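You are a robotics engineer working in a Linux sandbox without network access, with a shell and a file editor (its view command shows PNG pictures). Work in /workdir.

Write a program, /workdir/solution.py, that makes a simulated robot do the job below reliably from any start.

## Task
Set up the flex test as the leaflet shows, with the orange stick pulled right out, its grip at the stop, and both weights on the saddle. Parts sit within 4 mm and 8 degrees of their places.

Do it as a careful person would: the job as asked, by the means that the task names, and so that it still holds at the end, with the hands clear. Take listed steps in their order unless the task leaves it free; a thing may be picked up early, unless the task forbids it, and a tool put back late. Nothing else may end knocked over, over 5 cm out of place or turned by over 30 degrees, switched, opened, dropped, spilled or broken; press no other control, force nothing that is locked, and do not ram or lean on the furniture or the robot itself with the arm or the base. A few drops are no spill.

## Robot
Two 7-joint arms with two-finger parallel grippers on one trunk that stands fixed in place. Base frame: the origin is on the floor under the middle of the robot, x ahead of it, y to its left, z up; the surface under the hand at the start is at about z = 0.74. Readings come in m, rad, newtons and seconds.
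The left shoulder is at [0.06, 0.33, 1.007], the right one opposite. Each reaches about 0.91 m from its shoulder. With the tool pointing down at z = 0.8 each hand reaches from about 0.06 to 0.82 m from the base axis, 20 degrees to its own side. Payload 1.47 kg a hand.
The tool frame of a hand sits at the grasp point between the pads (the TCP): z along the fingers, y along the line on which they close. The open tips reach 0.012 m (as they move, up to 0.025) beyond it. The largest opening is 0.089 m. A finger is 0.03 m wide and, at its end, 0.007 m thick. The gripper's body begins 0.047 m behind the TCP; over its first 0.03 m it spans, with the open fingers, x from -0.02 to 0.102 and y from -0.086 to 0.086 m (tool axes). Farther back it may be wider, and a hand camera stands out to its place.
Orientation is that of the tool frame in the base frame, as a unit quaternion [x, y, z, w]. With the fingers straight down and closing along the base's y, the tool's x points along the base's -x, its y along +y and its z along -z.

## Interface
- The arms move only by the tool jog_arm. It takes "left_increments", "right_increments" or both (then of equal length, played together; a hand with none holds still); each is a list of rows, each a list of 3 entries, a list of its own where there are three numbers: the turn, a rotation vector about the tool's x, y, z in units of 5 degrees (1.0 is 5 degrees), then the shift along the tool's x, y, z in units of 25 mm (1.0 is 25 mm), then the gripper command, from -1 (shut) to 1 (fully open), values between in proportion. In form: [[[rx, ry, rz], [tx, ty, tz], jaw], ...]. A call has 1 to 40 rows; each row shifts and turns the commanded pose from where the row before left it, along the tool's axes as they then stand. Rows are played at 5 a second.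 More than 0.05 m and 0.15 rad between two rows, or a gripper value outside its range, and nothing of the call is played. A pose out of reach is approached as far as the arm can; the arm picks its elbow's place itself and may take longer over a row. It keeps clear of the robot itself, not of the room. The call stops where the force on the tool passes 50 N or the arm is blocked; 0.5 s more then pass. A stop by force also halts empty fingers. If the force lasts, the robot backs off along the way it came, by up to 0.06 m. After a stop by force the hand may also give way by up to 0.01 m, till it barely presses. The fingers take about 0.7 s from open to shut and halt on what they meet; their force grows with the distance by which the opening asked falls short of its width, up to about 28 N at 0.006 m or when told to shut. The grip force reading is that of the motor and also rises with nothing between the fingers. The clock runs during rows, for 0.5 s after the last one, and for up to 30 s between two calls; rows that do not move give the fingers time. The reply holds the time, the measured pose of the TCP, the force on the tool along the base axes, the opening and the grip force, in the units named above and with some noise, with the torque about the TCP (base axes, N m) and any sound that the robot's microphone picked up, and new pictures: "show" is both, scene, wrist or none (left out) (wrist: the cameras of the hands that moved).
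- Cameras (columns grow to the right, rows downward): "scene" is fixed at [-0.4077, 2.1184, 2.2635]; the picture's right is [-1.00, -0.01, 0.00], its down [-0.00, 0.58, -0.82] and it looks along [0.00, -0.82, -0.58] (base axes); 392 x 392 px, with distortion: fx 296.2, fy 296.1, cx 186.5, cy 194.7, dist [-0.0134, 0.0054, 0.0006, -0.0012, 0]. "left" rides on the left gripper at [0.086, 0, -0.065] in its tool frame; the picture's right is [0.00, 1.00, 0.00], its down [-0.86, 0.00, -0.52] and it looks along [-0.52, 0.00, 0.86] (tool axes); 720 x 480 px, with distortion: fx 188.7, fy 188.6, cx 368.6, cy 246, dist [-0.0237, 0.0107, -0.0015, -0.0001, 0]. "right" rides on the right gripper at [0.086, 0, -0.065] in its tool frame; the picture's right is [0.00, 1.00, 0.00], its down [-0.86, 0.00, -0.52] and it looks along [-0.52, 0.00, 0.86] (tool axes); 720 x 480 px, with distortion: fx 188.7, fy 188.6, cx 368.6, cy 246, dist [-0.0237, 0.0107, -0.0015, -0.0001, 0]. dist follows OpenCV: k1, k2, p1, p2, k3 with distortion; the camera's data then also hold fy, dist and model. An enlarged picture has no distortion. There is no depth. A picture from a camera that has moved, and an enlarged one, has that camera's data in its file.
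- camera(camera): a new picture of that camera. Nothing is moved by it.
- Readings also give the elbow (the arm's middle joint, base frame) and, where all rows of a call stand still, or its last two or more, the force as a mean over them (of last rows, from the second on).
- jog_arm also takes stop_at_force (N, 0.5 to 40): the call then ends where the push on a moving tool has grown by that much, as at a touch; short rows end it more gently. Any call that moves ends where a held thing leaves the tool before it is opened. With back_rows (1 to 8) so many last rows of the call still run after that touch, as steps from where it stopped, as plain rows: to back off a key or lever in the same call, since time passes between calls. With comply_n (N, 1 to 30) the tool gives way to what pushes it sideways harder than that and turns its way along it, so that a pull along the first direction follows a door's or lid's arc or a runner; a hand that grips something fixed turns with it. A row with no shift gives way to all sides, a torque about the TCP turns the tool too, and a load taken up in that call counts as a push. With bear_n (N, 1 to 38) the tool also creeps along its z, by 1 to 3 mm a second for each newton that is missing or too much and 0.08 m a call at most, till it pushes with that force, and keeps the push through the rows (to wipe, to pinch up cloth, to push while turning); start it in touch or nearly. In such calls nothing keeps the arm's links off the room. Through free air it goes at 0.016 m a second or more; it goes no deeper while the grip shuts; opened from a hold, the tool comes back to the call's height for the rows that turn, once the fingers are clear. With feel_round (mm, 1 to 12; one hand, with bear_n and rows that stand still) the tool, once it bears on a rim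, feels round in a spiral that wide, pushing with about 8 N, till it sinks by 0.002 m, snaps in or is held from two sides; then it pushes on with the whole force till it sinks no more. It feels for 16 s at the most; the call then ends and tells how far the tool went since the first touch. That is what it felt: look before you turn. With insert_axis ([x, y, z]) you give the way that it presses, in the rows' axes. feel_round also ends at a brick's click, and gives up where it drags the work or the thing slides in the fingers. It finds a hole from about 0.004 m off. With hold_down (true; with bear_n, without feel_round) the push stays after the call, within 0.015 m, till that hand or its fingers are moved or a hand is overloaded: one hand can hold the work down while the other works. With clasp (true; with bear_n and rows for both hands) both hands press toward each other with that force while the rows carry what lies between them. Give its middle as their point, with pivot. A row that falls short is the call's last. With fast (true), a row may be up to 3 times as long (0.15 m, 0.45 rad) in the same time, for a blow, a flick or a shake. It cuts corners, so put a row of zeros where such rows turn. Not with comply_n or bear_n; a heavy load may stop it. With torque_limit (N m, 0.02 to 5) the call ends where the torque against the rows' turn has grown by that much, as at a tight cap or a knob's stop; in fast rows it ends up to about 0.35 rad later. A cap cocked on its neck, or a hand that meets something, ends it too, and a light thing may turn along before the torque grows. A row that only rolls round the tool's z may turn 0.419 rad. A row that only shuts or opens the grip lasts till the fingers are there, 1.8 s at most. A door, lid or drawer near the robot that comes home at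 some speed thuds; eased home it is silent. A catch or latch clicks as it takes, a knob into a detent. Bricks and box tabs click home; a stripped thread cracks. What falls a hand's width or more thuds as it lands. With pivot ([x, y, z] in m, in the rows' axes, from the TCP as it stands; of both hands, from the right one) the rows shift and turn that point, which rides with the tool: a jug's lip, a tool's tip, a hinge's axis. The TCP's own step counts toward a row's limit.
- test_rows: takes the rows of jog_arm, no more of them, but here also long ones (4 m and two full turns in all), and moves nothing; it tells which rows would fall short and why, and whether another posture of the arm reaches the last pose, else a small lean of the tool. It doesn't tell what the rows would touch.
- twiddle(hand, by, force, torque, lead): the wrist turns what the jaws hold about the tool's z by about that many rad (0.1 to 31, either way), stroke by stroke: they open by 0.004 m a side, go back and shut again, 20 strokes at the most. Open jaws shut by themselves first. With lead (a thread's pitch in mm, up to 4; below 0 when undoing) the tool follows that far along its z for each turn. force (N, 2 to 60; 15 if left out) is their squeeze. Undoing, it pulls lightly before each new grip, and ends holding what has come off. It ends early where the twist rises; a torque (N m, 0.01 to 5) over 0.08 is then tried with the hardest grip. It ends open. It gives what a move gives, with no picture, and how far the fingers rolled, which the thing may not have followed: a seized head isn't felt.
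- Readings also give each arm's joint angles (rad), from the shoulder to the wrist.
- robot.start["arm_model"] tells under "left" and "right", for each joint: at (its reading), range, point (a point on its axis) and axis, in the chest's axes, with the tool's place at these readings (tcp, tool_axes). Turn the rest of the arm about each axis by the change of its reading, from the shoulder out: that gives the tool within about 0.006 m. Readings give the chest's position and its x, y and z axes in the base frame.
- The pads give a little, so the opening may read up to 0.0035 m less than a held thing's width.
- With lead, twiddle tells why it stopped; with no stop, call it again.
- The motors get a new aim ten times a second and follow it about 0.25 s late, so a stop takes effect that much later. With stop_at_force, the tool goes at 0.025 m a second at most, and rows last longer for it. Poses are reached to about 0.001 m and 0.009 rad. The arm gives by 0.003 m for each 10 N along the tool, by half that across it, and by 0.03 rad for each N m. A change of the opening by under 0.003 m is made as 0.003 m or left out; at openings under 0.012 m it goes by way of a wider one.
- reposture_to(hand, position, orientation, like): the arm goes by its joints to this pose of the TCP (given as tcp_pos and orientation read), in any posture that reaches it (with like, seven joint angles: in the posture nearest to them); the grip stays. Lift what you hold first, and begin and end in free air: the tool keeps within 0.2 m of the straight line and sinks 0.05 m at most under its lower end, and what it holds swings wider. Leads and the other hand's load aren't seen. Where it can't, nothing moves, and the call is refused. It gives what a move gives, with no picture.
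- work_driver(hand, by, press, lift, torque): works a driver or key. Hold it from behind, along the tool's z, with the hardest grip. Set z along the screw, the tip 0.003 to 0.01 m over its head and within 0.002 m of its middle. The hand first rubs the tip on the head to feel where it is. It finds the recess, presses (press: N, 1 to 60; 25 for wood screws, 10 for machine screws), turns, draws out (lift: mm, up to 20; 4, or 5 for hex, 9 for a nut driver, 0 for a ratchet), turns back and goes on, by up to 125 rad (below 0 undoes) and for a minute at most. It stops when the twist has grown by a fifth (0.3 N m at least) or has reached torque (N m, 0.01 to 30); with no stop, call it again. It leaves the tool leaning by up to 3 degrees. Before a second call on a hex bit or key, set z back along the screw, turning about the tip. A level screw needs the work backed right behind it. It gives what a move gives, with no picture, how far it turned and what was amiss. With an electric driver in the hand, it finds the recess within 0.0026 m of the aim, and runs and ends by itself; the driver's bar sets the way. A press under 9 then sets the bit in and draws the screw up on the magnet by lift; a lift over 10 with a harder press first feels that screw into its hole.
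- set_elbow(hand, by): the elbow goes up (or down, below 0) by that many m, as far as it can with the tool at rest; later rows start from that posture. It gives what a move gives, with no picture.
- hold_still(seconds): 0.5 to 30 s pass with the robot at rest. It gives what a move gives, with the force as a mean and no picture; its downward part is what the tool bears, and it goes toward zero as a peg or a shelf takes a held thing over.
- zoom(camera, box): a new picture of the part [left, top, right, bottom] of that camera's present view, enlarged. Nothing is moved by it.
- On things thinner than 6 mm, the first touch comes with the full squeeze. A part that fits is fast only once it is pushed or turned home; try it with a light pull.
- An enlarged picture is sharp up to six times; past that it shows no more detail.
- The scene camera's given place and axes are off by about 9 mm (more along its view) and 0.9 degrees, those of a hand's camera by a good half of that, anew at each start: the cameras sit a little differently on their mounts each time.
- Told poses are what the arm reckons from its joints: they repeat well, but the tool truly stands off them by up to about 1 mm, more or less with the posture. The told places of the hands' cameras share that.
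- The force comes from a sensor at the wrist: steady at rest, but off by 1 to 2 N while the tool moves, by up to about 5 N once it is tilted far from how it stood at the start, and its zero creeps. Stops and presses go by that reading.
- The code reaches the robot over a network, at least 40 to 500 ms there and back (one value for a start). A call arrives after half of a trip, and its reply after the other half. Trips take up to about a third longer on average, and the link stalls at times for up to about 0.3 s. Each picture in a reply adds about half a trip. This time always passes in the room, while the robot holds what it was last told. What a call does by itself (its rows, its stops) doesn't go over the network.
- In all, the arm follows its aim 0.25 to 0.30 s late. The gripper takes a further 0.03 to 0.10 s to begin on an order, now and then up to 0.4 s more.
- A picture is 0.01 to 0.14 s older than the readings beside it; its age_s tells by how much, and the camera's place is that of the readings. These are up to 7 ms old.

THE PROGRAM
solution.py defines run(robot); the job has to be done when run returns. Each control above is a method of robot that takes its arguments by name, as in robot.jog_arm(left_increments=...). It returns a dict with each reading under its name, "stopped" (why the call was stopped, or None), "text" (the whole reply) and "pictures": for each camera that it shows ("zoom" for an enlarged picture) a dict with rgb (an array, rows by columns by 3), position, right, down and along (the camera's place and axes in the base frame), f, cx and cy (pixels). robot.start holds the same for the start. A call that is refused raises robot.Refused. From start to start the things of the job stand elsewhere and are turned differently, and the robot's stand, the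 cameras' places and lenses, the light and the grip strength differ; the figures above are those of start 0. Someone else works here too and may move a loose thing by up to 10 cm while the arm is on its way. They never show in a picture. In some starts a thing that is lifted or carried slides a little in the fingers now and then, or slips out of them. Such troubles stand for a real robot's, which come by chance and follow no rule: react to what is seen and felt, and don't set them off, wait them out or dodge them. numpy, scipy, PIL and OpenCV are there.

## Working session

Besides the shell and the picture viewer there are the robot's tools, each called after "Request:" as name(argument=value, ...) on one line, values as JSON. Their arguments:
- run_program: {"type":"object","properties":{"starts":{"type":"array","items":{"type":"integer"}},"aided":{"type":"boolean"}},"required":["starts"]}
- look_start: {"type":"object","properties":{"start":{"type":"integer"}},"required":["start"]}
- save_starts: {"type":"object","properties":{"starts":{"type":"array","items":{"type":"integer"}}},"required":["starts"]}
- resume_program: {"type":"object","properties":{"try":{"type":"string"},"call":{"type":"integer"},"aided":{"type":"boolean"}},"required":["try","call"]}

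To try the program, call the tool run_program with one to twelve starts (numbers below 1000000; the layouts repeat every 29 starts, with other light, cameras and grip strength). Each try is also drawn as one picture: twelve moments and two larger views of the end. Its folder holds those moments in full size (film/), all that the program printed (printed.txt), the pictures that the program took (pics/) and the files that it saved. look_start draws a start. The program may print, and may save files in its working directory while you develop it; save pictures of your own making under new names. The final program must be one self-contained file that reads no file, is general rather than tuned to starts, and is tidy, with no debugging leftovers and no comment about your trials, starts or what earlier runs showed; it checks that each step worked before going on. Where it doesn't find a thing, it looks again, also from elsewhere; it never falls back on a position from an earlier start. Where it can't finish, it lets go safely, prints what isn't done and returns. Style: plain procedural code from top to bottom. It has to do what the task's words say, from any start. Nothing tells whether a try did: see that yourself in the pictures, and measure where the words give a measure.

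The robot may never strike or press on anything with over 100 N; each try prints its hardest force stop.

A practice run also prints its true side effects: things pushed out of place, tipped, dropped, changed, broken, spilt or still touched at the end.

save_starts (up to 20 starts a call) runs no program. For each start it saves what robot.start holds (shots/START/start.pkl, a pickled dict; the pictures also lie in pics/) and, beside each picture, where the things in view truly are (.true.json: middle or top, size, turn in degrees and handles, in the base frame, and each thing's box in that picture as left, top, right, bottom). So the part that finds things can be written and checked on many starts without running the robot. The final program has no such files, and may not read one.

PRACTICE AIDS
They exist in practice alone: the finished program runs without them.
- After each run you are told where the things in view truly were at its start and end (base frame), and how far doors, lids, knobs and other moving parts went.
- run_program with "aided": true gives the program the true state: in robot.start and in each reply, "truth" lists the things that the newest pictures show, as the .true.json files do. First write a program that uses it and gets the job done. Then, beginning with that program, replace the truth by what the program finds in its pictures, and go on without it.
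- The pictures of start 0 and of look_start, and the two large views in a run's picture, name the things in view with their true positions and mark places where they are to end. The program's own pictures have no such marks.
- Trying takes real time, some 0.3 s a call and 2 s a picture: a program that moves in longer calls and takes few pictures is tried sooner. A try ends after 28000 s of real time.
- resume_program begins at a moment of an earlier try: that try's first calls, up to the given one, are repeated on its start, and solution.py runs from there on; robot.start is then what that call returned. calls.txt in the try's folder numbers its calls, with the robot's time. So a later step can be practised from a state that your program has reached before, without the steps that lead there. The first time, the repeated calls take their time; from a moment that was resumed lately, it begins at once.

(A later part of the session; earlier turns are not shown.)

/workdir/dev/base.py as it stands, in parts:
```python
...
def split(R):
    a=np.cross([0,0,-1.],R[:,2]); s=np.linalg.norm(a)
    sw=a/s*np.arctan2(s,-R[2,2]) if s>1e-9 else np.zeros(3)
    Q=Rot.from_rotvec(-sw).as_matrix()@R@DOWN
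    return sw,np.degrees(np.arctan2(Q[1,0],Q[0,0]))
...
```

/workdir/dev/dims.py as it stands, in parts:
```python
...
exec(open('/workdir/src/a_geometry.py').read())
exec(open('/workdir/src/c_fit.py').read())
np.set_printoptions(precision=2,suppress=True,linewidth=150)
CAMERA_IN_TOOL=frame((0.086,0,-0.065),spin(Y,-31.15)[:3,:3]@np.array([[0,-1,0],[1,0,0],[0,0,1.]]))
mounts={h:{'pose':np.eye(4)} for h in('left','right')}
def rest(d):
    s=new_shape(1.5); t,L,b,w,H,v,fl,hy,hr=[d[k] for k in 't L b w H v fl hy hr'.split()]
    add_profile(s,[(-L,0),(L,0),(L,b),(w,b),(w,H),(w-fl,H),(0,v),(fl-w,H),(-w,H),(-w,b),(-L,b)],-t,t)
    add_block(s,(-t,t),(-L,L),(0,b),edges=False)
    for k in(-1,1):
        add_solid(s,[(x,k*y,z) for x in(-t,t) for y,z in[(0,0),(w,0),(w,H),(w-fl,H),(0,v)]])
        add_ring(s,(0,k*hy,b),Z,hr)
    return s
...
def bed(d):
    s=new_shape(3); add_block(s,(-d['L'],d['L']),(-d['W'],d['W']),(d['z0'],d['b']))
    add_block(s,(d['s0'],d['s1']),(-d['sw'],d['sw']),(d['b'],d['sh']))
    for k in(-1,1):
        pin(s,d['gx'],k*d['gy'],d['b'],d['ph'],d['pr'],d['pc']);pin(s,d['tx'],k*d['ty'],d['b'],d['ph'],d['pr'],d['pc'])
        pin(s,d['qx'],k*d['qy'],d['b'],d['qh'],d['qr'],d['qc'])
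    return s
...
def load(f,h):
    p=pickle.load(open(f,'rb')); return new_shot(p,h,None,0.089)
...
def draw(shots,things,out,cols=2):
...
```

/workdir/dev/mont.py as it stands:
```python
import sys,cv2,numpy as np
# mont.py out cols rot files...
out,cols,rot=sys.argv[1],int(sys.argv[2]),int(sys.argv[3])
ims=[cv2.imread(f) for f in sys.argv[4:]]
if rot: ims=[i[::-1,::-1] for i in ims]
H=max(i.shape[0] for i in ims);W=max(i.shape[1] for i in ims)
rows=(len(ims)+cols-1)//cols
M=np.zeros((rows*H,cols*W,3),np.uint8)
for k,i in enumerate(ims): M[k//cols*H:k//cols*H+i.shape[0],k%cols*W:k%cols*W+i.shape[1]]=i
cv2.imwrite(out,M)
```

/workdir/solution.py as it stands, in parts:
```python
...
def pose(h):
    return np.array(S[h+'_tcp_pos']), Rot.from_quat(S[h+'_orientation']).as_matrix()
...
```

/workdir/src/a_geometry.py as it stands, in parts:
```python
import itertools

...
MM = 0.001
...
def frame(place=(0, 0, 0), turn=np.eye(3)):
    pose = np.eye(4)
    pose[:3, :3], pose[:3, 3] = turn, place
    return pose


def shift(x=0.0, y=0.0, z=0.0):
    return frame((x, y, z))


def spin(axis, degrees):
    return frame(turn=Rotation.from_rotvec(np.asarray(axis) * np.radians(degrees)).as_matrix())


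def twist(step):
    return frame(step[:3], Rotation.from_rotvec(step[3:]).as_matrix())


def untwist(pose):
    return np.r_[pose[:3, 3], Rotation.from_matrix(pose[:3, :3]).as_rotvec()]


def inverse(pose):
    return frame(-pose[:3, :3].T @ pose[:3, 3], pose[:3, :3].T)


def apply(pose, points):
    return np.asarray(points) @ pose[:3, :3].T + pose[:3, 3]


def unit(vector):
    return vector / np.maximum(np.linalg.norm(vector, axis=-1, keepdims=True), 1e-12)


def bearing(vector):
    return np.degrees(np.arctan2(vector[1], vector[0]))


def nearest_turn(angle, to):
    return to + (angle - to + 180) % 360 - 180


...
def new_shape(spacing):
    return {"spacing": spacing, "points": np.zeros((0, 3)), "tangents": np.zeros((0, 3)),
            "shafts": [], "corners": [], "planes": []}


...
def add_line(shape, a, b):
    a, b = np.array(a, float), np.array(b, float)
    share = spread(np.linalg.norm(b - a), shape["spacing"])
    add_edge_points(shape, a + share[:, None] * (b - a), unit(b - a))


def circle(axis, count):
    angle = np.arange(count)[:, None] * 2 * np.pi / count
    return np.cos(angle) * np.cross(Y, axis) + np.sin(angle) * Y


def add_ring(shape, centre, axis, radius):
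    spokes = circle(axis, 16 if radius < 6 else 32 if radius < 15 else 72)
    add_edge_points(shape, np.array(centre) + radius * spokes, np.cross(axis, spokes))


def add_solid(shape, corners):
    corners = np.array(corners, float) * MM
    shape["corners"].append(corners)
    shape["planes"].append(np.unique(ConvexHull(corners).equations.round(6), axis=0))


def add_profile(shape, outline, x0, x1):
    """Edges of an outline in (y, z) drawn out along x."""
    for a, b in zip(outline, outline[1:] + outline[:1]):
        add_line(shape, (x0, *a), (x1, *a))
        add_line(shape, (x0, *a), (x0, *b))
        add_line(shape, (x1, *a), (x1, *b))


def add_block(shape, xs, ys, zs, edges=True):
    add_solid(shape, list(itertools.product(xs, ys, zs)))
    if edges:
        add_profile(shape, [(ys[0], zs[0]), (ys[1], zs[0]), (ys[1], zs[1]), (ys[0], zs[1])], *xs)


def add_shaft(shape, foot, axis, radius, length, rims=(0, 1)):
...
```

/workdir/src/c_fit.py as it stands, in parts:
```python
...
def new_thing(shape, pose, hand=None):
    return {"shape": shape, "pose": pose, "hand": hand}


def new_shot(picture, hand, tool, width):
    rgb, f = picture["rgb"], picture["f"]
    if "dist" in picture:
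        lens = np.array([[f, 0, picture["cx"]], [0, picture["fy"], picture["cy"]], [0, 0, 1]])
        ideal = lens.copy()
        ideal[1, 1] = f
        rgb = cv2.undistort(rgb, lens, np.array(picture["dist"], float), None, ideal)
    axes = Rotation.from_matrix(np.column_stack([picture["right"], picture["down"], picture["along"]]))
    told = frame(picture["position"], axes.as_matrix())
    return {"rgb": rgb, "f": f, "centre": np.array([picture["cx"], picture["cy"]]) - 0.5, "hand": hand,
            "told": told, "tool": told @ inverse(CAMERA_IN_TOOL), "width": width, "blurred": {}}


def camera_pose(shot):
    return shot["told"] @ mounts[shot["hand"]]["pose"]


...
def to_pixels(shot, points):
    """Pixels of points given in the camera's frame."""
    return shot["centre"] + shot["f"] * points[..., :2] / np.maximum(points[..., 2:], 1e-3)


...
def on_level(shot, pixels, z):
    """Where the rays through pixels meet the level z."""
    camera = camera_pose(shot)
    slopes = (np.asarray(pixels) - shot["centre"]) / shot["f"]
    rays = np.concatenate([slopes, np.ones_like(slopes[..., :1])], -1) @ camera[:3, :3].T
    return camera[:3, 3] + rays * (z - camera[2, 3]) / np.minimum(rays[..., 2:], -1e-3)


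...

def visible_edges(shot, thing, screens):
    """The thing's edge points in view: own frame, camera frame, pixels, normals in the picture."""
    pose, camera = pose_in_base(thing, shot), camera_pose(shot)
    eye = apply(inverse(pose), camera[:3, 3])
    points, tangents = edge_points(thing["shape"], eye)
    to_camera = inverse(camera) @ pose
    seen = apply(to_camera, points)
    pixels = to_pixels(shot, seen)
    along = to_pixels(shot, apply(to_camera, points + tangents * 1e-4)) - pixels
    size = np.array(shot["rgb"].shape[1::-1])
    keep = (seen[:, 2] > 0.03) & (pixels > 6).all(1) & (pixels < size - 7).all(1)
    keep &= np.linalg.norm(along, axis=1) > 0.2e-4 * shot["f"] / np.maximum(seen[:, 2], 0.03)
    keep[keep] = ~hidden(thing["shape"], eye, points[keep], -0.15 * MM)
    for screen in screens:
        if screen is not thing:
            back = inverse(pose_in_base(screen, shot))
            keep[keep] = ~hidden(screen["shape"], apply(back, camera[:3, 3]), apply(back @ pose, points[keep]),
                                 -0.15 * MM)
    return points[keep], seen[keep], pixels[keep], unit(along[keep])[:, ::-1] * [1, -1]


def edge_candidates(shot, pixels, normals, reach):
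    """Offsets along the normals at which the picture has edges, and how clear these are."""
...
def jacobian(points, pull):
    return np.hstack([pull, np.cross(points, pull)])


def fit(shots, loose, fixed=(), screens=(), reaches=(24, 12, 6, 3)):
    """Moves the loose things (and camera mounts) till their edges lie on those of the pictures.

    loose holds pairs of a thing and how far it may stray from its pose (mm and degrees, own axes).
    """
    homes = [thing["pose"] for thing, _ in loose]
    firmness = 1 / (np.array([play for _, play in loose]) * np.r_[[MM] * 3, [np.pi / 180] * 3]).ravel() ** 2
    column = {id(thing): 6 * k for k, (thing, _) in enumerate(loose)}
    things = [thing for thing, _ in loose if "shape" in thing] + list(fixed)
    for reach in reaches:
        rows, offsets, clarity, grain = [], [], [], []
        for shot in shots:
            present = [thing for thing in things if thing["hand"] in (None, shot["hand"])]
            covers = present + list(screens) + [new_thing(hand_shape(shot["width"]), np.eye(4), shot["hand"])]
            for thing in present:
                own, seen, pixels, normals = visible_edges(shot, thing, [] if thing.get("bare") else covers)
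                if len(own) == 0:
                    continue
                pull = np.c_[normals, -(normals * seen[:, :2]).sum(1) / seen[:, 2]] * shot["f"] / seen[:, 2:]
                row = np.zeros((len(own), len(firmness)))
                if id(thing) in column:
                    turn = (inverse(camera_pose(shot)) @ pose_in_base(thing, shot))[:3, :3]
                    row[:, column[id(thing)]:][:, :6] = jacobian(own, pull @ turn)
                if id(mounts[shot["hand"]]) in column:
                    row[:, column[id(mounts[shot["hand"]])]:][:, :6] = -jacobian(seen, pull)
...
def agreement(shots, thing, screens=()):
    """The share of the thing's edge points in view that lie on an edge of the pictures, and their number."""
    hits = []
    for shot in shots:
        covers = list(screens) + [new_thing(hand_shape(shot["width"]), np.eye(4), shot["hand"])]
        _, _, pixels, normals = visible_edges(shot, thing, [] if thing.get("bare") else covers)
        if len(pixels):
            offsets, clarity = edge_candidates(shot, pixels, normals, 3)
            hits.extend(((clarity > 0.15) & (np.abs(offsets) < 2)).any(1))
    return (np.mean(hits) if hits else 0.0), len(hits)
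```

```bash
cd /workdir; cat > /tmp/t.py <<'E'
exec(open('/workdir/dev/dims.py').read().split("if __name__")[0])
import json
def tipz(w): return -30+np.sqrt(55**2-(w/2-9)**2)
def fingers(d,w):
    s=new_shape(1.0); t=tipz(w)
    for k in(-1,1):
        y=lambda v:k*(w/2+v)
        add_line(s,(-d['px'],y(d['y0']),t-5),(-d['px'],y(d['y0']),t-30))
        add_line(s,(-10,y(d['y0']),t-d['pz']),(10,y(d['y0']),t-d['pz']))
        add_line(s,(d['bx'],y(d['bt']),t-5),(d['bx'],y(d['bt']),t-11))
        add_line(s,(d['rx'],y(d['rt']),t-17),(d['rx'],y(d['rt']),t-30))
        add_line(s,(d['cx'],y(3),t),(d['cx'],y(5.5),t))
    return s
def inout(w):
    t=tipz(w); I=[];O=[]
    for k in(-1,1):
        for z in np.arange(4,32,3.):
            I+= [(-13,k*(w/2),t-z),(14,k*(w/2+5),t-z)]; O+=[(-20,k*(w/2-1),t-z),(10,k*(w/2+16),t-z)]
        for x in np.arange(-12,13,4.): I+=[(x,k*w/2,t-3)]; O+=[(x,k*(w/2-1),t+3)]
        O+=[(16,k*(w/2+y),t+2) for y in (0,3,6)];I+=[(14,k*(w/2+y),t-3) for y in (1,3,5)]
    return np.array(I)*MM,np.array(O)*MM
d=dict(px=15.5,y0=0,pz=1.5,bx=16,bt=6.5,rx=9,rt=12.5,cx=14)
B=dict(L=249.4,W=49.4,z0=2.4,b=20,s0=-249.7,s1=-242.5,sw=15.8,sh=76,gx=-185,gy=26,tx=205,ty=20,ph=37.5,pr=2.95,pc=1.45,qx=21,qy=33,qh=114,qr=3.95,qc=1.8)
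sets=[]
for st in (0,2,9):
  for h in('left','right'):
    R=f'/workdir/runs/007_start{st}/'; s0=pickle.load(open(f'/workdir/shots/{st}/start.pkl','rb'))
    w=new_shot(s0['pictures'][h],h,None,0.0889); g=cv2.GaussianBlur((w['rgb'].max(2)<70).astype(np.float32),(0,0),.8)
    I,O=inout(88.9); best=[]
    for o in itertools.product(*[np.arange(-12,13,1.5)*MM]*3):
        f=lambda P:g[tuple(np.round(to_pixels(w,apply(inverse(CAMERA_IN_TOOL),P)-o)).astype(int).T[::-1])].mean()
        best.append((f(I)-f(O),o))
    best.sort(key=lambda a:-a[0]); o=np.mean([b[1] for b in best[:8]],0)
    mounts[h]={'pose':frame(o)}
    fs=[]
    for n in ['1a','1b','0','-0.5']:
        p=pickle.load(open(R+f'f{h}{n}.pkl','rb')); fs.append(new_shot(p,h,None,p['S'][h+'_gripper_width']))
    bs=[]
    for f in sorted(glob.glob(R+f'b{h[0]}*.pkl')):
        p=pickle.load(open(f,'rb')); s=new_shot(p,h,None,0.0889); s['tcp']=frame(p['S'][h+'_tcp_pos'],Rotation.from_quat(p['S'][h+'_orientation']).as_matrix()); bs.append(s)
    tb=[t for t in json.load(open(f'/workdir/shots/{st}/pics/000_left.true.json'))['things'] if 'bed' in t['name']][0]
    T=shift(*tb['centre'][:2],.74)@spin(Z,tb['yaw'])
    res=[]
    for mode in('cam','tcp'):
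        mounts[h]={'pose':frame(o)}
        if mode=='tcp':
            for s in bs: s['keep']=s['told']; s['told']=s['tcp']@CAMERA_IN_TOOL
        t=new_thing(bed(B),T)
        fit(bs,[(mounts[h],[5,5,5,.6,.6,.6]),(t,[1,1,1,.01,.01,1])],reaches=(24,16,12,8,6,4,4))
        offs=[]
        for s in bs:
            u=new_thing(t['shape'],t['pose']); fit([s],[(u,[2,2,2,.05,.05,.1])],reaches=(8,4,3))
            P=np.array([.2,0,.02]) if h=='right' else apply(inverse(t['pose']),on_level(s,np.array([360,240.]),.76))
            offs.append(apply(u['pose'],P)-apply(t['pose'],P))
        print(st,h,mode,'coarse',round(best[0][0],2),o*1000,'mount',untwist(mounts[h]['pose'])*[1e3,1e3,1e3,57.3,57.3,57.3],'bed',t['pose'][:3,3]*1000,'sd',np.std(offs,0)*1000)
        if mode=='tcp':
            for s in bs: s['told']=s['keep']
        else: m=mounts[h]['pose']
    for s in fs+bs: s['blurred']={}
    sets.append((st,h,m,fs,bs,t['pose']))
pickle.dump(sets,open('/tmp/sets.pkl','wb'))
E
time python3 /tmp/t.py
```

```text
0 left cam coarse 0.97 [4.5  2.62 2.44] mount [ 3.53  3.46 -1.98  0.2   0.48  0.08] bed [566.42 121.9  738.37] sd [0.12 0.48 0.34]
0 left tcp coarse 0.97 [4.5  2.62 2.44] mount [ 3.46  2.7  -1.48  0.19  0.44  0.14] bed [566.22 122.16 738.72] sd [0.26 0.39 0.39]
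0 right cam coarse 0.98 [-0.38 -2.44 -1.31] mount [ 0.64 -1.87 -6.06 -0.04 -0.61 -0.33] bed [565.99 120.41 740.26] sd [0.16 0.26 0.51]
0 right tcp coarse 0.98 [-0.38 -2.44 -1.31] mount [ 0.7  -3.27 -5.13 -0.14 -0.65 -0.15] bed [566.05 121.2  739.48] sd [0.12 0.36 0.55]
2 left cam coarse 0.99 [ 3.   -2.62 -5.44] mount [ 2.35 -2.86 -8.47  0.12  0.33  0.23] bed [591.95 218.73 737.48] sd [0.19 0.47 0.23]
2 left tcp coarse 0.99 [ 3.   -2.62 -5.44] mount [ 2.6  -2.61 -9.1   0.16  0.28  0.21] bed [591.8  218.49 739.19] sd [0.14 0.49 0.26]
2 right cam coarse 0.99 [4.88 3.94 3.75] mount [ 4.4   3.98  0.51 -0.11  0.12 -0.77] bed [591.75 217.64 740.09] sd [0.13 0.36 0.54]
2 right tcp coarse 0.99 [4.88 3.94 3.75] mount [ 4.25  3.74  0.25 -0.07  0.17 -0.82] bed [591.51 218.33 740.43] sd [0.16 0.35 0.57]
9 left cam coarse 1.0 [-3.    0.19 10.69] mount [-3.1   1.17  8.08  0.72  0.04  0.02] bed [569.31 168.62 738.  ] sd [0.14 0.39 0.44]
9 left tcp coarse 1.0 [-3.    0.19 10.69] mount [-3.45 -0.39  9.19  0.65  0.08  0.13] bed [569.52 168.59 737.53] sd [0.13 0.43 0.46]
9 right cam coarse 0.98 [0.   0.75 0.  ] mount [ 0.59  1.37 -3.3   0.39 -0.09  0.21] bed [570.04 169.89 739.36] sd [0.19 0.25 0.51]
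9 right tcp coarse 0.98 [0.   0.75 0.  ] mount [ 0.55  1.39 -3.58  0.47 -0.08  0.13] bed [569.03 169.23 739.91] sd [0.12 0.29 0.47]
real	0m7.509s
user	0m7.080s
sys	0m0.469s
```

```bash
cd /workdir; cat > /tmp/t2.py <<'E'
exec(open('/tmp/t.py').read().split("sets=[]")[0])
sets=pickle.load(open('/tmp/sets.pkl','rb'))
d.update(dx=0.,dz=0.,L=55.,yo=9.)
def fing(d,w):
    global tipz
    tipz=lambda w:-30+d['dz']+(55-d['L'])+np.sqrt(d['L']**2-(w/2-d['yo'])**2)
    s=fingers(d,w); s['points']=s['points']+[d['dx']*MM,0,0]; return s
free='px y0 pz bt rt cx dz L'.split()
M=[s[2].copy() for s in sets]
for reach in [20,16,12,8,6,4,4,3,3]:
    A=[];b=[];W=[];tag=[]; n=len(free)+6*len(sets)
    for g,(st,h,m,fs,bs,T) in enumerate(sets):
        mounts[h]={'pose':M[g]}
        for si,sh in enumerate(fs):
            w=sh['width']*1000; s0=fing(d,w); th=new_thing(s0,np.eye(4),h)
            own,seen,pix,nor=visible_edges(sh,th,[]); idx=[np.argmin(((s0['points']-o)**2).sum(1)) for o in own]
            pc=np.c_[nor,-(nor*seen[:,:2]).sum(1)/seen[:,2]]*sh['f']/seen[:,2:]; pull=pc@(inverse(camera_pose(sh))@sh['tool'])[:3,:3]
            row=np.zeros((len(own),n)); row[:,len(free)+6*g:][:,:6]=-jacobian(seen,pc)
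            for k,nm in enumerate(free): row[:,k]=((fing(dict(d,**{nm:d[nm]+1e-4}),w)['points']-s0['points'])[idx]*pull).sum(1)/1e-4
            off,cl=edge_candidates(sh,pix,nor,reach); cl=np.where(cl>.6,cl,0); ch=cl*np.exp(-.5*(off/(reach*.6))**2); j=ch.argmax(1); i=np.arange(len(j))
            A.append(row);b.append(off[i,j]);W.append(ch[i,j]); tag+=[(g,si,np.searchsorted(np.cumsum([25,20,6,13,2]),q%66,side='right')) for q in idx]
    A=np.vstack(A);b=np.concatenate(b);W=np.concatenate(W)*.2
    F=np.diag([0.3]*len(free)+([1/.0007**2]*3+[1/np.radians(.08)**2]*3)*len(sets)); stray=np.r_[np.zeros(len(free)),np.concatenate([untwist(inverse(s[2])@m) for s,m in zip(sets,M)])]
    st_=np.linalg.solve(A.T*W@A+F,A.T*W@b-F@stray)
    for k,nm in enumerate(free): d[nm]+=st_[k]
    for g in range(len(sets)): M[g]=M[g]@twist(st_[len(free)+6*g:][:6])
print({k:round(float(d[k]),2) for k in free},np.sqrt((W*b*b).sum()/W.sum()))
tag=np.array(tag)
for si in range(4): print(si,[(round(float((W[m]>.05).mean()),2),round(float(np.average(abs(b[m]),weights=W[m]+1e-9)),2)) for e in range(5) for m in [(tag[:,1]==si)&(tag[:,2]==e)]])
for s,m in zip(sets,M): print(s[:2],untwist(inverse(s[2])@m)*[1e3,1e3,1e3,57.3,57.3,57.3])
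st,h,m,fs,bs,T=sets[2]; mounts[h]={'pose':M[2]}
for k,sh in enumerate(fs): draw([sh],[new_thing(fing(d,sh['width']*1000),np.eye(4),h)],f'/tmp/q{k}.png',1)
E
python3 /tmp/t2.py
```

```text
{'px': 14.02, 'y0': 0.04, 'pz': -0.25, 'bt': 7.24, 'rt': 13.7, 'cx': 15.73, 'dz': -1.36, 'L': 54.74} 0.42086483243695866
0 [(1.0, 0.18), (1.0, 0.12), (1.0, 0.89), (1.0, 0.59), (1.0, 0.18)]
1 [(1.0, 0.24), (1.0, 0.13), (1.0, 1.19), (1.0, 0.58), (1.0, 0.33)]
2 [(1.0, 0.31), (1.0, 0.24), (1.0, 0.38), (1.0, 0.22), (1.0, 0.15)]
3 [(1.0, 0.15), (1.0, 0.12), (1.0, 0.75), (1.0, 0.59), (1.0, 0.19)]
(0, 'left') [-0.17 -1.05 -0.2  -0.    0.03  0.03]
(0, 'right') [-0.23 -1.82  0.22  0.02 -0.    0.03]
(2, 'left') [ 0.2  -0.32 -1.59 -0.01  0.   -0.01]
(2, 'right') [-0.06 -0.84 -0.86 -0.01 -0.01  0.12]
(9, 'left') [-0.16 -0.75 -0.5  -0.    0.02  0.07]
(9, 'right') [-0.46 -0.86 -0.45  0.01  0.01  0.03]
```

```bash
cd /workdir; sed -i "s/^free='px y0 pz bt rt cx dz L'/free='px y0 pz bt rt cx dz bx rx'/; s/\[20,16,12,8,6,4,4,3,3\]/[20,16,12,8,6,4,4,3,3,3,3,3,3,3,3]/" /tmp/t2.py; python3 /tmp/t2.py
```

```text
{'px': 15.1, 'y0': 0.04, 'pz': -0.57, 'bt': 6.92, 'rt': 13.9, 'cx': 14.93, 'dz': -1.76, 'bx': 15.57, 'rx': 7.52} 0.29383397922493626
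0 [(1.0, 0.19), (1.0, 0.11), (1.0, 0.17), (1.0, 0.25), (1.0, 0.18)]
1 [(1.0, 0.26), (1.0, 0.13), (1.0, 0.22), (1.0, 0.22), (0.92, 0.34)]
2 [(1.0, 0.32), (0.99, 0.26), (1.0, 0.23), (1.0, 0.23), (1.0, 0.14)]
3 [(1.0, 0.16), (1.0, 0.13), (1.0, 0.32), (1.0, 0.35), (1.0, 0.17)]
(0, 'left') [-0.17 -0.11  0.35  0.    0.02  0.02]
(0, 'right') [-0.23 -0.9   0.79  0.01 -0.01  0.03]
(2, 'left') [ 0.21  0.6  -1.03 -0.02 -0.   -0.02]
(2, 'right') [-0.07  0.1  -0.28  0.   -0.02  0.11]
(9, 'left') [-0.16  0.23  0.06  0.01  0.03  0.08]
(9, 'right') [-0.46  0.08  0.11  0.01  0.01  0.03]
```

```bash
cd /workdir
cat > src/b_shapes.py <<'E'


# ---------------------------------------------------------------- the kit and the hand

BED_TOP, STOP_FACE, PIN_TOP, POST_TOP = 20, -242, 37.5, 114
GRIP_PINS, TIP_PINS, POSTS = -185, 205, 21
STICK_AXIS, SADDLE_SEAT, SADDLE_TOP, SADDLE_PIN, WEIGHT_TOP = 62, 69, 13.7, 56, 16
TRAVEL = 120
MAX_OPENING = 0.0889
CAMERA_IN_TOOL = shift(0.086, 0, -0.065) @ spin(Y, -31.15) @ spin(Z, 90)


def add_pin(shape, x, y, foot, top, radius, chamfer):
    add_shaft(shape, (x, y, foot), Z, radius, top - chamfer - foot)
    add_ring(shape, (x, y, top), Z, radius - chamfer)
    add_solid(shape, np.vstack([(x, y, top - cut) + circle(Z, 12) * (radius - chamfer + cut) for cut in (0, chamfer)]))


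def bed_shape():
    shape = new_shape(3)
    add_block(shape, (-249.4, 249.4), (-49.4, 49.4), (2.4, BED_TOP))
    add_block(shape, (-249.7, STOP_FACE - 0.5), (-15.8, 15.8), (BED_TOP, 76))
    for side in (-1, 1):
        add_pin(shape, GRIP_PINS, side * 26, BED_TOP, PIN_TOP, 2.95, 1.45)
        add_pin(shape, TIP_PINS, side * 20, BED_TOP, PIN_TOP, 2.95, 1.45)
        add_pin(shape, POSTS, side * 33, BED_TOP, POST_TOP, 3.95, 1.8)
    return shape


def rest_shape(hole, top, groove):
    shape = new_shape(1.5)
    end, wall, flange, face = hole + 6.8, hole - 6.95, 11.6, 12.93
    half = [(end, 0), (end, flange), (wall, flange), (wall, top), (wall - 2.05, top)]
    add_profile(shape, half + [(0, groove)] + [(-y, z) for y, z in half[::-1]], -face, face)
    add_block(shape, (-face, face), (-end, end), (0, flange), edges=False)
    for side in (-1, 1):
        cheek = [(-2, 0), (wall, 0), (wall, top), (wall - 2.05, top), (-2, groove - 2)]
        add_solid(shape, [(x, side * y, z) for x in (-face, face) for y, z in cheek])
        add_ring(shape, (0, side * hole, flange), Z, 3.65)
    return shape


def saddle_shape():
    shape = new_shape(1.5)
    add_block(shape, (-21.8, 21.8), (-41.9, 41.9), (0, SADDLE_TOP))
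    for side in (-1, 1):
        add_shaft(shape, (0, side * 33, SADDLE_TOP), Z, 7.85, 16)
        add_ring(shape, (0, side * 33, SADDLE_TOP + 16), Z, 4.4)
    add_pin(shape, 0, 0, SADDLE_TOP, SADDLE_PIN - 0.2, 3.95, 1.85)
    return shape


def weight_shape():
    shape = new_shape(1.5)
    add_shaft(shape, (0, 0, 0.3), Z, 21.95, WEIGHT_TOP - 0.6)
    for z in (0, WEIGHT_TOP):
        add_ring(shape, (0, 0, z), Z, 4.65)
    return shape


def stick_shape(middle=0, tip=0):
    """The stick along x from its butt, with its two sections drawn out by so many mm."""
    shape = new_shape(2.5)
    both = middle + tip
    for start, end, radius, rims in [(1.5, 118.5, 12, (0, 1)), (118.5, 206, 8.5, ()), (206, 217, 9.75, (0, 1)),
                                     (217, 219.5 + middle, 7.25, ()), (219.5 + middle, 232 + middle, 8.75, (0, 1)),
                                     (232 + middle, 234 + both, 6, ()), (234 + both, 259 + both, 7.75, (0, 1)),
                                     (259 + both, 265 + both, 3, ())]:
        add_shaft(shape, (start, 0, 0), X, radius, end - start, rims)
    return shape


def board_shape(length, width):
    shape = new_shape(5)
    add_block(shape, (-length / 2, length / 2), (-width / 2, width / 2), (0, 9))
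    return shape


def leaflet_shape():
    shape = new_shape(6)
    add_solid(shape, [(x, y, z) for y in (-210, 210) for x, z in [(0, 0), (190, 0), (150, 265)]])
    add_line(shape, (0, -210, 3), (0, 210, 3))
    for y in (-210, 210):
        add_line(shape, (0, y, 3), (150, y, 265))
    return shape


def finger_tip(width):
    """How far the finger tips reach beyond the TCP at an opening (m)."""
    return np.sqrt(0.055 ** 2 - (width / 2 - 0.009) ** 2) - 0.0312


def hand_shape(width):
    return hand_shape_mm(round(width / MM * 2) / 2)


@functools.lru_cache(maxsize=None)
def hand_shape_mm(width):
    shape = new_shape(6)
    pad, tip = width / 2, finger_tip(width * MM) / MM
    for side in (-1, 1):
        add_block(shape, (-16, 16), (side * pad, side * (pad + 7)), (tip - 41, tip))
        add_block(shape, (-8, 8), (side * (pad + 7), side * (pad + 14)), (tip - 45, tip - 13))
        knuckle = [(pad + 2, tip - 41), (pad + 18, tip - 37), (pad + 35, tip - 60), (45, -95), (12, -70)]
        add_solid(shape, [(x, side * y, z) for x in (-13, 13) for y, z in knuckle])
        add_profile(shape, [(side * y, z) for y, z in knuckle], -13, 13)
    add_block(shape, (-21, 21), (-40, 40), (-80, -47))
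    add_block(shape, (-52, 40), (-52, 52), (-200, -75))
    add_block(shape, (88, 104), (-20, 20), (-95, -47))
    return shape


def finger_outline(width):
    """The edges of the fingers that the hand's own camera sees against the room."""
    shape = new_shape(1)
    pad, tip = width / MM / 2, finger_tip(width) / MM
    for side in (-1, 1):
        for a, b in [((-15.1, 0, -6), (-15.1, 0, -31)), ((-10, 0, 0), (10, 0, 0)),
                     ((15.57, 6.92, -6), (15.57, 6.92, -12)), ((7.52, 13.9, -18), (7.52, 13.9, -31)),
                     ((14.93, 3, -0.57), (14.93, 5.5, -0.57))]:
            add_line(shape, *[(x, side * (pad + y), tip + z) for x, y, z in (a, b)])
    return shape
E
sed -i 's/^import itertools/import functools\nimport itertools/' src/a_geometry.py
cat > src/d_arm.py <<'E'


# ---------------------------------------------------------------- moving the arms

SIDE = {"left": 1, "right": -1}
OTHER = {"left": "right", "right": "left"}
SHOULDER = {hand: np.array([0.06, 0.33 * side, 1.007]) for hand, side in SIDE.items()}
DOWN = spin(Y, 180)

link = {}
state = {}
jaws = {}
mounts = {}
bias = {}
world = {}


class Trouble(Exception):
    """A step did not go as meant."""


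def call(control, **arguments):
    reply = getattr(link["robot"], control)(**arguments)
    state.update({key: value for key, value in reply.items() if key != "pictures"})
    return reply


def reading(hand):
    return frame(state[hand + "_tcp_pos"], Rotation.from_quat(state[hand + "_orientation"]).as_matrix())


def tool(hand):
    """The tool's pose, in step with the told place of its camera."""
    return shift(*bias[hand]) @ reading(hand)


def opening(hand):
    return state[hand + "_gripper_width"]


def hand_pose(place, yaw):
    return shift(*place) @ spin(Z, yaw) @ DOWN


def lean_and_yaw(pose):
    """A tool's turn as a yaw (degrees) about the vertical, then a lean (a rotation vector)."""
    axis = np.cross(-Z, pose[:3, 2])
    lean = unit(axis) * np.arctan2(np.linalg.norm(axis), -pose[2, 2])
    return lean, bearing((twist(np.r_[0, 0, 0, -lean]) @ pose @ DOWN)[:3, 0])


def heading(hand, place):
    return bearing(np.asarray(place) - SHOULDER[hand])


def wrist_roll(hand, pose):
    """The last joint's angle (degrees from its middle) that a pose needs."""
    flange = apply(pose, (0, 0, -0.247))
    return nearest_turn(lean_and_yaw(pose)[1] - heading(hand, flange) - 180, 0)


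def arm_stretch(hand, pose):
    """The distance from the shoulder to the wrist that a pose needs."""
    flange, axis = apply(pose, (0, 0, -0.247)), pose[:3, 2]
    out = flange - SHOULDER[hand]
    return np.linalg.norm(out - 0.076 * unit(out - axis * (out @ axis)))


def within_reach(hand, pose):
    return 0.2 < arm_stretch(hand, pose) < 0.635 and abs(wrist_roll(hand, pose)) < 168


def unwound_yaw(hand, pose):
    return nearest_turn(lean_and_yaw(pose)[1], heading(hand, apply(pose, (0, 0, -0.247))) + 180 * SIDE[hand])


def present_yaw(hand):
    roll = 180 + np.degrees(state[hand + "_joint angles"][6])
    return nearest_turn(lean_and_yaw(tool(hand))[1], heading(hand, tool(hand)[:3, 3]) + SIDE[hand] * roll)


def path_through(hand, goals, stride=0.04, pivot=(0, 0, 0), short_way=False):
    """Poses, a row apart, from the present one through the goals; pivot moves in straight lines."""
    path, start, yaw = [], tool(hand), present_yaw(hand)
    for goal in goals:
        lean, (goal_lean, goal_yaw) = lean_and_yaw(start)[0], lean_and_yaw(goal)
        goal_yaw = nearest_turn(goal_yaw, yaw) if short_way else unwound_yaw(hand, goal)
        a, b = apply(start, pivot), apply(goal, pivot)
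        turn = np.linalg.norm(goal_lean - lean) + np.radians(abs(goal_yaw - yaw))
        count = int(max((np.linalg.norm(b - a) + turn * np.linalg.norm(pivot)) / stride, turn / 0.14)) + 1
        for share in np.arange(1, count + 1) / count:
            path.append(twist(np.r_[a + share * (b - a), lean + share * (goal_lean - lean)])
                        @ spin(Z, yaw + share * (goal_yaw - yaw)) @ DOWN @ shift(*-np.array(pivot)))
        start, yaw = goal, goal_yaw
    return path


def follow(hand, path, **options):
    """Plays a path and tells why it was stopped, if it was."""
    jaw = float(np.clip(2 * jaws[hand] / MAX_OPENING - 1, -1, 1))
    steps = [untwist(inverse(a) @ b) for a, b in zip([tool(hand)] + path, path)]
    rows = [[(np.degrees(step[3:]) / 5).tolist(), (step[:3] / 0.025).tolist(), jaw] for step in steps]
    for first in range(0, len(rows), 40):
        stopped = call("jog_arm", **{hand + "_increments": rows[first:first + 40]}, **options)["stopped"]
        if stopped:
            return stopped
    return None


def move(hand, goal, stride=0.02, **options):
    """A short, straight move that ends at rest."""
    return follow(hand, path_through(hand, [goal], stride, short_way=True) + [goal], **options)


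def set_jaws(hand, width):
    jaws[hand] = width
    follow(hand, [tool(hand)] * 5)


# ---------------------------------------------------------------- taking pictures

def shoot(hand, box=None):
    if box is None:
        picture = call("camera", camera=hand)["pictures"][hand]
    else:
        picture = call("zoom", camera=hand, box=[int(round(edge)) for edge in box])["pictures"]["zoom"]
    shot = new_shot(picture, hand, opening(hand))
    bias[hand] = shot["tool"][:3, 3] - reading(hand)[:3, 3]
    return shot


def shoot_at(hand, points, least=120):
    """An enlarged picture that takes in the points (base frame) with a margin."""
    seen = apply(inverse(tool(hand) @ CAMERA_IN_TOOL @ mounts[hand]["pose"]), points)
    pixels = to_pixels(link["wide"][hand], seen)
    size = np.array(link["wide"][hand]["rgb"].shape[1::-1])
    low, high = pixels.min(0), pixels.max(0)
    half = size / 2 * np.clip(max(((high - low + 16) / size).max(), least / size[0]), 0, 1)
    middle = np.clip((low + high) / 2, half, size - half)
    return shoot(hand, np.r_[middle - half, middle + half])


def calibrate(hand):
    """Finds how the hand's camera sits on its mount from pictures of the fingers."""
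    wide = link["wide"][hand]
    pad, tip = wide["width"] / MM / 2, finger_tip(wide["width"]) / MM
    rim = [((-13, 0, -z), (-20, -1, -z)) for z in range(4, 32, 3)]
    rim += [((14, 5, -z), (10, 17, -z)) for z in range(4, 32, 3)]
    rim += [((x, 0, -3), (x, -1, 3)) for x in range(-12, 13, 4)] + [((13, y, -3), (16, y, 2)) for y in (1, 3, 5)]
    rim = np.vstack([(np.array(rim) + (0, pad, tip)) * (MM, side * MM, MM) for side in (-1, 1)])
    dark = cv2.GaussianBlur(-np.log(wide["rgb"].max(2).clip(40, 110).astype(np.float32)), (0, 0), 0.8)
    offsets = np.array(list(itertools.product(np.arange(-15, 15.1, 1.5) * MM, repeat=3)))
    pixels = to_pixels(wide, apply(inverse(CAMERA_IN_TOOL), rim) - offsets[:, None, None]).round().astype(int)
    contrast = (dark[pixels[..., 1], pixels[..., 0]] @ (1, -1)).mean(1)
    mounts[hand]["pose"] = frame(offsets[np.argsort(-contrast)[:8]].mean(0))

    shots, outlines = [], []
    for width in (MAX_OPENING, 0.03):
        set_jaws(hand, width)
        outline = new_thing(finger_outline(opening(hand)), np.eye(4), hand)
        points = outline["shape"]["points"]
        for part in ([points] if width < 0.05 else [points[points[:, 1] > 0], points[points[:, 1] < 0]]):
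            shots.append(shoot_at(hand, apply(tool(hand), part), least=170))
            shots[-1]["fingers"] = outline
    set_jaws(hand, MAX_OPENING)
    fit(shots, [(mounts[hand], (5, 5, 5, 0.6, 0.6, 0.6))], reaches=(24, 16, 10, 6, 4, 3, 3))
    return np.mean([agreement([shot], shot["fingers"])[0] for shot in shots]) > 0.7
E
python3 - <<'E'
import re
p='/workdir/src/c_fit.py'; s=open(p).read()
s=s.replace("def new_shot(picture, hand, tool, width):","def new_shot(picture, hand, width):")
s=s.replace("""            covers = present + list(screens) + [new_thing(hand_shape(shot["width"]), np.eye(4), shot["hand"])]
            for thing in present:
                own, seen, pixels, normals = visible_edges(shot, thing, [] if thing.get("bare") else covers)
""","""            for thing in [shot["fingers"]] if "fingers" in shot else present:
                own, seen, pixels, normals = visible_edges(shot, thing, present + list(screens))
""")
s=s.replace("rows, offsets, clarity, grain = [], [], [], []","rows, offsets, clarity = [], [], []")
s=s.replace("""        covers = list(screens) + [new_thing(hand_shape(shot["width"]), np.eye(4), shot["hand"])]
        _, _, pixels, normals = visible_edges(shot, thing, [] if thing.get("bare") else covers)
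""","""        _, _, pixels, normals = visible_edges(shot, thing, list(screens))
""")
s=s.replace("""    for screen in screens:
        if screen is not thing:
""","""    for screen in [] if thing is shot.get("fingers") else screens + [own_hand(shot)]:
        if screen is not thing and screen["hand"] in (None, shot["hand"]):
""")
s=s.replace('''def visible_edges(''','''def own_hand(shot):
    return new_thing(hand_shape(shot["width"]), np.eye(4), shot["hand"])


def visible_edges(''')
open(p,'w').write(s)
E
cat > dev/hooks.py <<'E'


# ==== dev hooks
import pickle as _pk, os as _os, time as _time
np.set_printoptions(precision=2, suppress=True, linewidth=170)
_n = [0]
def log(*a):
    with open('log.txt', 'a') as f: print(f"[{state.get('t')} #{_n[0]}]", *a, file=f)
_call = call
def call(control, **kw):
    r = _call(control, **kw); _n[0] += 1
    if r.get('truth'): link['truth'] = r['truth']
    if control == 'jog_arm':
        h = 'left' if 'left_increments' in kw else 'right'
        log('  jog', h, len(kw[h + '_increments']), {k: v for k, v in kw.items() if 'incr' not in k}, r[h + '_tcp_pos'], 'F', r[h + '_force'], 'w', r[h + '_gripper_width'], r[h + '_grip_force'], 'j7', r[h + '_joint angles'][6], 'el', r[h + '_elbow'][2], r['stopped'] or '',
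            ' '.join(l for l in r['text'].split('\n') if not l.startswith(('left_', 'right_', 't:', 'chest')))[:300])
    return r
_shoot = shoot
def shoot(hand, box=None):
    s = _shoot(hand, box); s['n'] = _n[0]; s['mount'] = mounts[hand]['pose']
    _pk.dump({k: v for k, v in s.items() if k != 'rgb'}, open(f'shot{_n[0]:03d}.pkl', 'wb'))
    if box is None: cv2.imwrite(f'shot{_n[0]:03d}.png', s['rgb'][:, :, ::-1])
    log('  shot', hand, None if box is None else np.round(box))
    return s
def six(T): return untwist(T) * [1e3, 1e3, 1e3, 57.296, 57.296, 57.296]
E
cat > dev/collect.py <<'E'
import json
def run(robot):
    link['robot']=robot; state.update({k:v for k,v in robot.start.items() if k!='pictures'})
    link['wide']={h:new_shot(robot.start['pictures'][h],h,opening(h)) for h in SIDE}
    for h in SIDE:
        mounts[h]={'pose':np.eye(4)}; bias[h]=np.zeros(3); jaws[h]=MAX_OPENING
    for h in SIDE:
        ok=calibrate(h); log('calib',h,ok,six(mounts[h]['pose']))
        if not ok: print('calib failed',h)
    def go(h,T): follow(h,path_through(h,[T])+[T])
    def keep(name,s):
        cv2.imwrite(name+'.png',s['rgb'][:,:,::-1]); _pk.dump({k:v for k,v in s.items() if k!='rgb'},open(name+'.pkl','wb'))
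    go('left',hand_pose((0.52,0.24,1.08),3)); go('right',hand_pose((0.52,-0.17,1.08),3))
    TR={}
    for h in SIDE:
        keep('wide_'+h,shoot(h)); TR.update({(t['name'],tuple(t['centre'])):t for t in link['truth']})
        keep('sur_'+h,shoot(h,(188,20,548,260)))
    go('left',hand_pose((0.45,0.5,1.05),60))
    TR.update({(t['name'],tuple(t['centre'])):t for t in robot.start['truth']})
    json.dump(list(TR.values()),open('truth.json','w'))
    k=0
    for t in TR.values():
        if t['name'] in('grip rest','tip rest','load saddle','disc weight','orange test stick'):
            h='left' if 'stick' in t['name'] else 'right'
            c=np.array(t['centre'])
            yaw=heading(h,c)+SIDE[h]*(20 if h=='right' else 60)
            T=hand_pose(c+[0,0,0.15],yaw)@shift(-0.035)
            while arm_stretch(h,T)>0.63: T=shift(*(-0.01*unit((c-SHOULDER[h])*[1,1,0])))@T
            go(h,T)
            r=0.07 if h=='right' else 0.16
            keep(f'near{k}_'+t['name'].replace(' ','_'),shoot_at(h,c+r*np.array([[1,0,0],[-1,0,0],[0,1,0],[0,-1,0]])*([1,1,1] if h=='right' else [1,.3,1]))); k+=1
E
cat src/*.py dev/hooks.py dev/collect.py > solution.py
```

```text
(no output)
```

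Request:
run_program(starts=[0,3], aided=true)

```text
start 0: the program ran to its end; ended at 37 s after 31 calls; force stops 0; side effects: none; picture: runs/008_start0/film.png
truly, at the start (base frame, m): flex test bed middle [0.566, 0.121, 0.797], turned -98.0 degrees; orange test stick middle [0.628, 0.491, 0.775], turned 6.0 degrees; grip rest middle [0.578, -0.206, 0.77], turned 23.0 degrees; tip rest middle [0.571, -0.275, 0.771], turned -92.0 degrees; load saddle middle [0.68, -0.213, 0.777], turned 20.0 degrees; disc weight middle [0.496, -0.181, 0.757], turned 180.0 degrees; disc weight middle [0.376, -0.328, 0.748], turned 118.0 degrees
truly, at the end (base frame, m): flex test bed middle [0.566, 0.121, 0.797], turned -98.0 degrees; orange test stick middle [0.628, 0.491, 0.775], turned 6.0 degrees; grip rest middle [0.578, -0.206, 0.77], turned 23.0 degrees; tip rest middle [0.571, -0.275, 0.771], turned -92.0 degrees; load saddle middle [0.68, -0.213, 0.777], turned 20.0 degrees; disc weight middle [0.496, -0.181, 0.757], turned 180.0 degrees; disc weight middle [0.376, -0.328, 0.748], turned 118.0 degrees; orange test stick middle section middle [0.659, 0.495, 0.775], slid to 0.0 (shut 0.0, open 0.12); orange test stick tip section middle [0.686, 0.497, 0.775], slid to 0.0 (shut 0.0, open 0.12); stick board middle [0.653, 0.494, 0.756], turned -84.0 degrees; weight board middle [0.587, -0.236, 0.744], turned -92.0 degrees; blue t-shirt middle [0.748, 0.868, 0.784], its own corners (two of the hem, then the upper outer ends) [[0.842, 0.876, 0.743], [0.737, 0.849, 0.742], [0.828, 0.997, 0.752], [0.817, 0.808, 0.741]], the middle of its top edge [0.637, 0.9, 0.745], 12% lying open
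truly, parts that move: orange test stick middle section slides from 0 (shut) to 120 (open) mm: 0 at the start, 0 to 0 on the way, 0 at the end; orange test stick tip section slides from 0 (shut) to 120 (open) mm: 0 at the start, 0 to 0 on the way, 0 at the end

start 3: the program ran to its end; ended at 36 s after 31 calls; force stops 0; side effects: none; picture: runs/008_start3/film.png
truly, at the start (base frame, m): flex test bed middle [0.607, 0.208, 0.797], turned -89.0 degrees; orange test stick middle [0.62, 0.552, 0.775], turned 2.0 degrees; grip rest middle [0.6, -0.1, 0.77], turned -90.0 degrees; tip rest middle [0.604, -0.151, 0.771], turned 83.0 degrees; load saddle middle [0.731, -0.047, 0.775], turned 145.0 degrees; disc weight middle [0.38, 0.03, 0.748], turned -42.0 degrees; disc weight middle [0.478, -0.178, 0.757], turned -169.0 degrees
truly, at the end (base frame, m): flex test bed middle [0.607, 0.208, 0.797], turned -89.0 degrees; orange test stick middle [0.62, 0.552, 0.775], turned 2.0 degrees; grip rest middle [0.6, -0.1, 0.77], turned -90.0 degrees; tip rest middle [0.604, -0.151, 0.771], turned 83.0 degrees; load saddle middle [0.731, -0.047, 0.775], turned 145.0 degrees; disc weight middle [0.38, 0.03, 0.748], turned -42.0 degrees; disc weight middle [0.478, -0.178, 0.757], turned -169.0 degrees; orange test stick middle section middle [0.651, 0.553, 0.775], slid to 0.0 (shut 0.0, open 0.12); orange test stick tip section middle [0.678, 0.554, 0.775], slid to 0.0 (shut 0.0, open 0.12); stick board middle [0.645, 0.553, 0.756], turned -88.0 degrees; weight board middle [0.615, -0.14, 0.744], turned -90.0 degrees; flex test leaflet middle [0.801, 0.233, 0.873], turned -85.0 degrees; blue t-shirt middle [0.748, 0.968, 0.784], its own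 corners (two of the hem, then the upper outer ends) [[0.842, 0.976, 0.743], [0.737, 0.949, 0.742], [0.828, 1.097, 0.752], [0.817, 0.908, 0.741]], the middle of its top edge [0.637, 1.0, 0.745], 12% lying open
truly, parts that move: orange test stick middle section slides from 0 (shut) to 120 (open) mm: 0 at the start, 0 to 0 on the way, 0 at the end; orange test stick tip section slides from 0 (shut) to 120 (open) mm: 0 at the start, 0 to 0 on the way, 0 at the end
```

```bash
cd /workdir; grep calib runs/008*/log.txt; ls runs/008_start0 | tr '\n' ' '; du -sh runs/008_start0; df -h . | tail -1; cd runs/008_start3; python3 ../../dev/mont.py /tmp/m0.png 2 1 sur_left.png sur_right.png near0*.png near3*.png
```

```text
runs/008_start0/log.txt:[7.7 #6] calib left True [ 3.42  3.31 -1.6   0.18  0.49  0.12]
runs/008_start0/log.txt:[15.0 #12] calib right True [ 0.32 -3.26 -4.96 -0.31 -0.57 -0.29]
runs/008_start3/log.txt:[7.0 #6] calib left True [-1.15 -0.36  0.47 -0.18 -0.21 -0.06]
runs/008_start3/log.txt:[14.2 #12] calib right True [ 0.11  0.77 11.21  0.13 -0.28  0.46]
calls.txt film film.png log.txt near0_orange_test_stick.pkl near0_orange_test_stick.png near1_grip_rest.pkl near1_grip_rest.png near2_tip_rest.pkl near2_tip_rest.png near3_load_saddle.pkl near3_load_saddle.png near4_disc_weight.pkl near4_disc_weight.png near5_disc_weight.pkl near5_disc_weight.png pics printed.txt shot002.pkl shot003.pkl shot005.pkl shot008.pkl shot009.pkl shot011.pkl shot015.pkl shot015.png shot016.pkl shot017.pkl shot017.png shot018.pkl shot021.pkl shot023.pkl shot025.pkl shot027.pkl shot029.pkl shot031.pkl solution.py sur_left.pkl sur_left.png sur_right.pkl sur_right.png truth.json wide_left.pkl wide_left.png wide_right.pkl wide_right.png 18M	runs/008_start0
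/dev/vda        252G  2.0G   80G   3% /
```

View /tmp/m0.png

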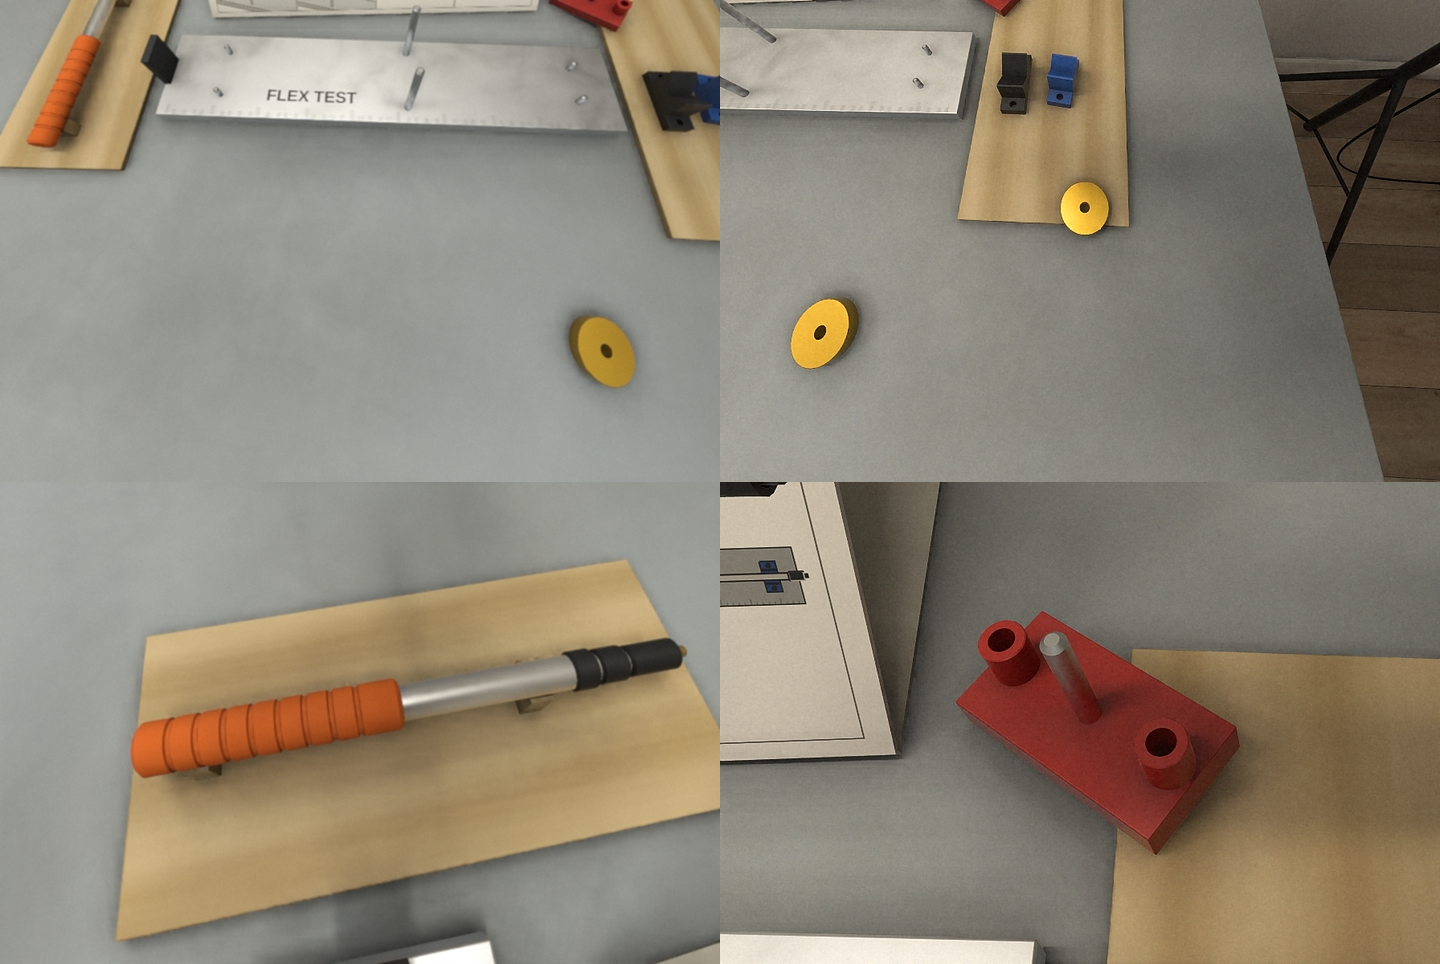

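```bash
cd /workdir; sed -i 's/(188,20,548,260)/(188,90,548,330)/' dev/collect.py; cat src/*.py dev/hooks.py dev/collect.py > solution.py
```

```text
(no output)
```

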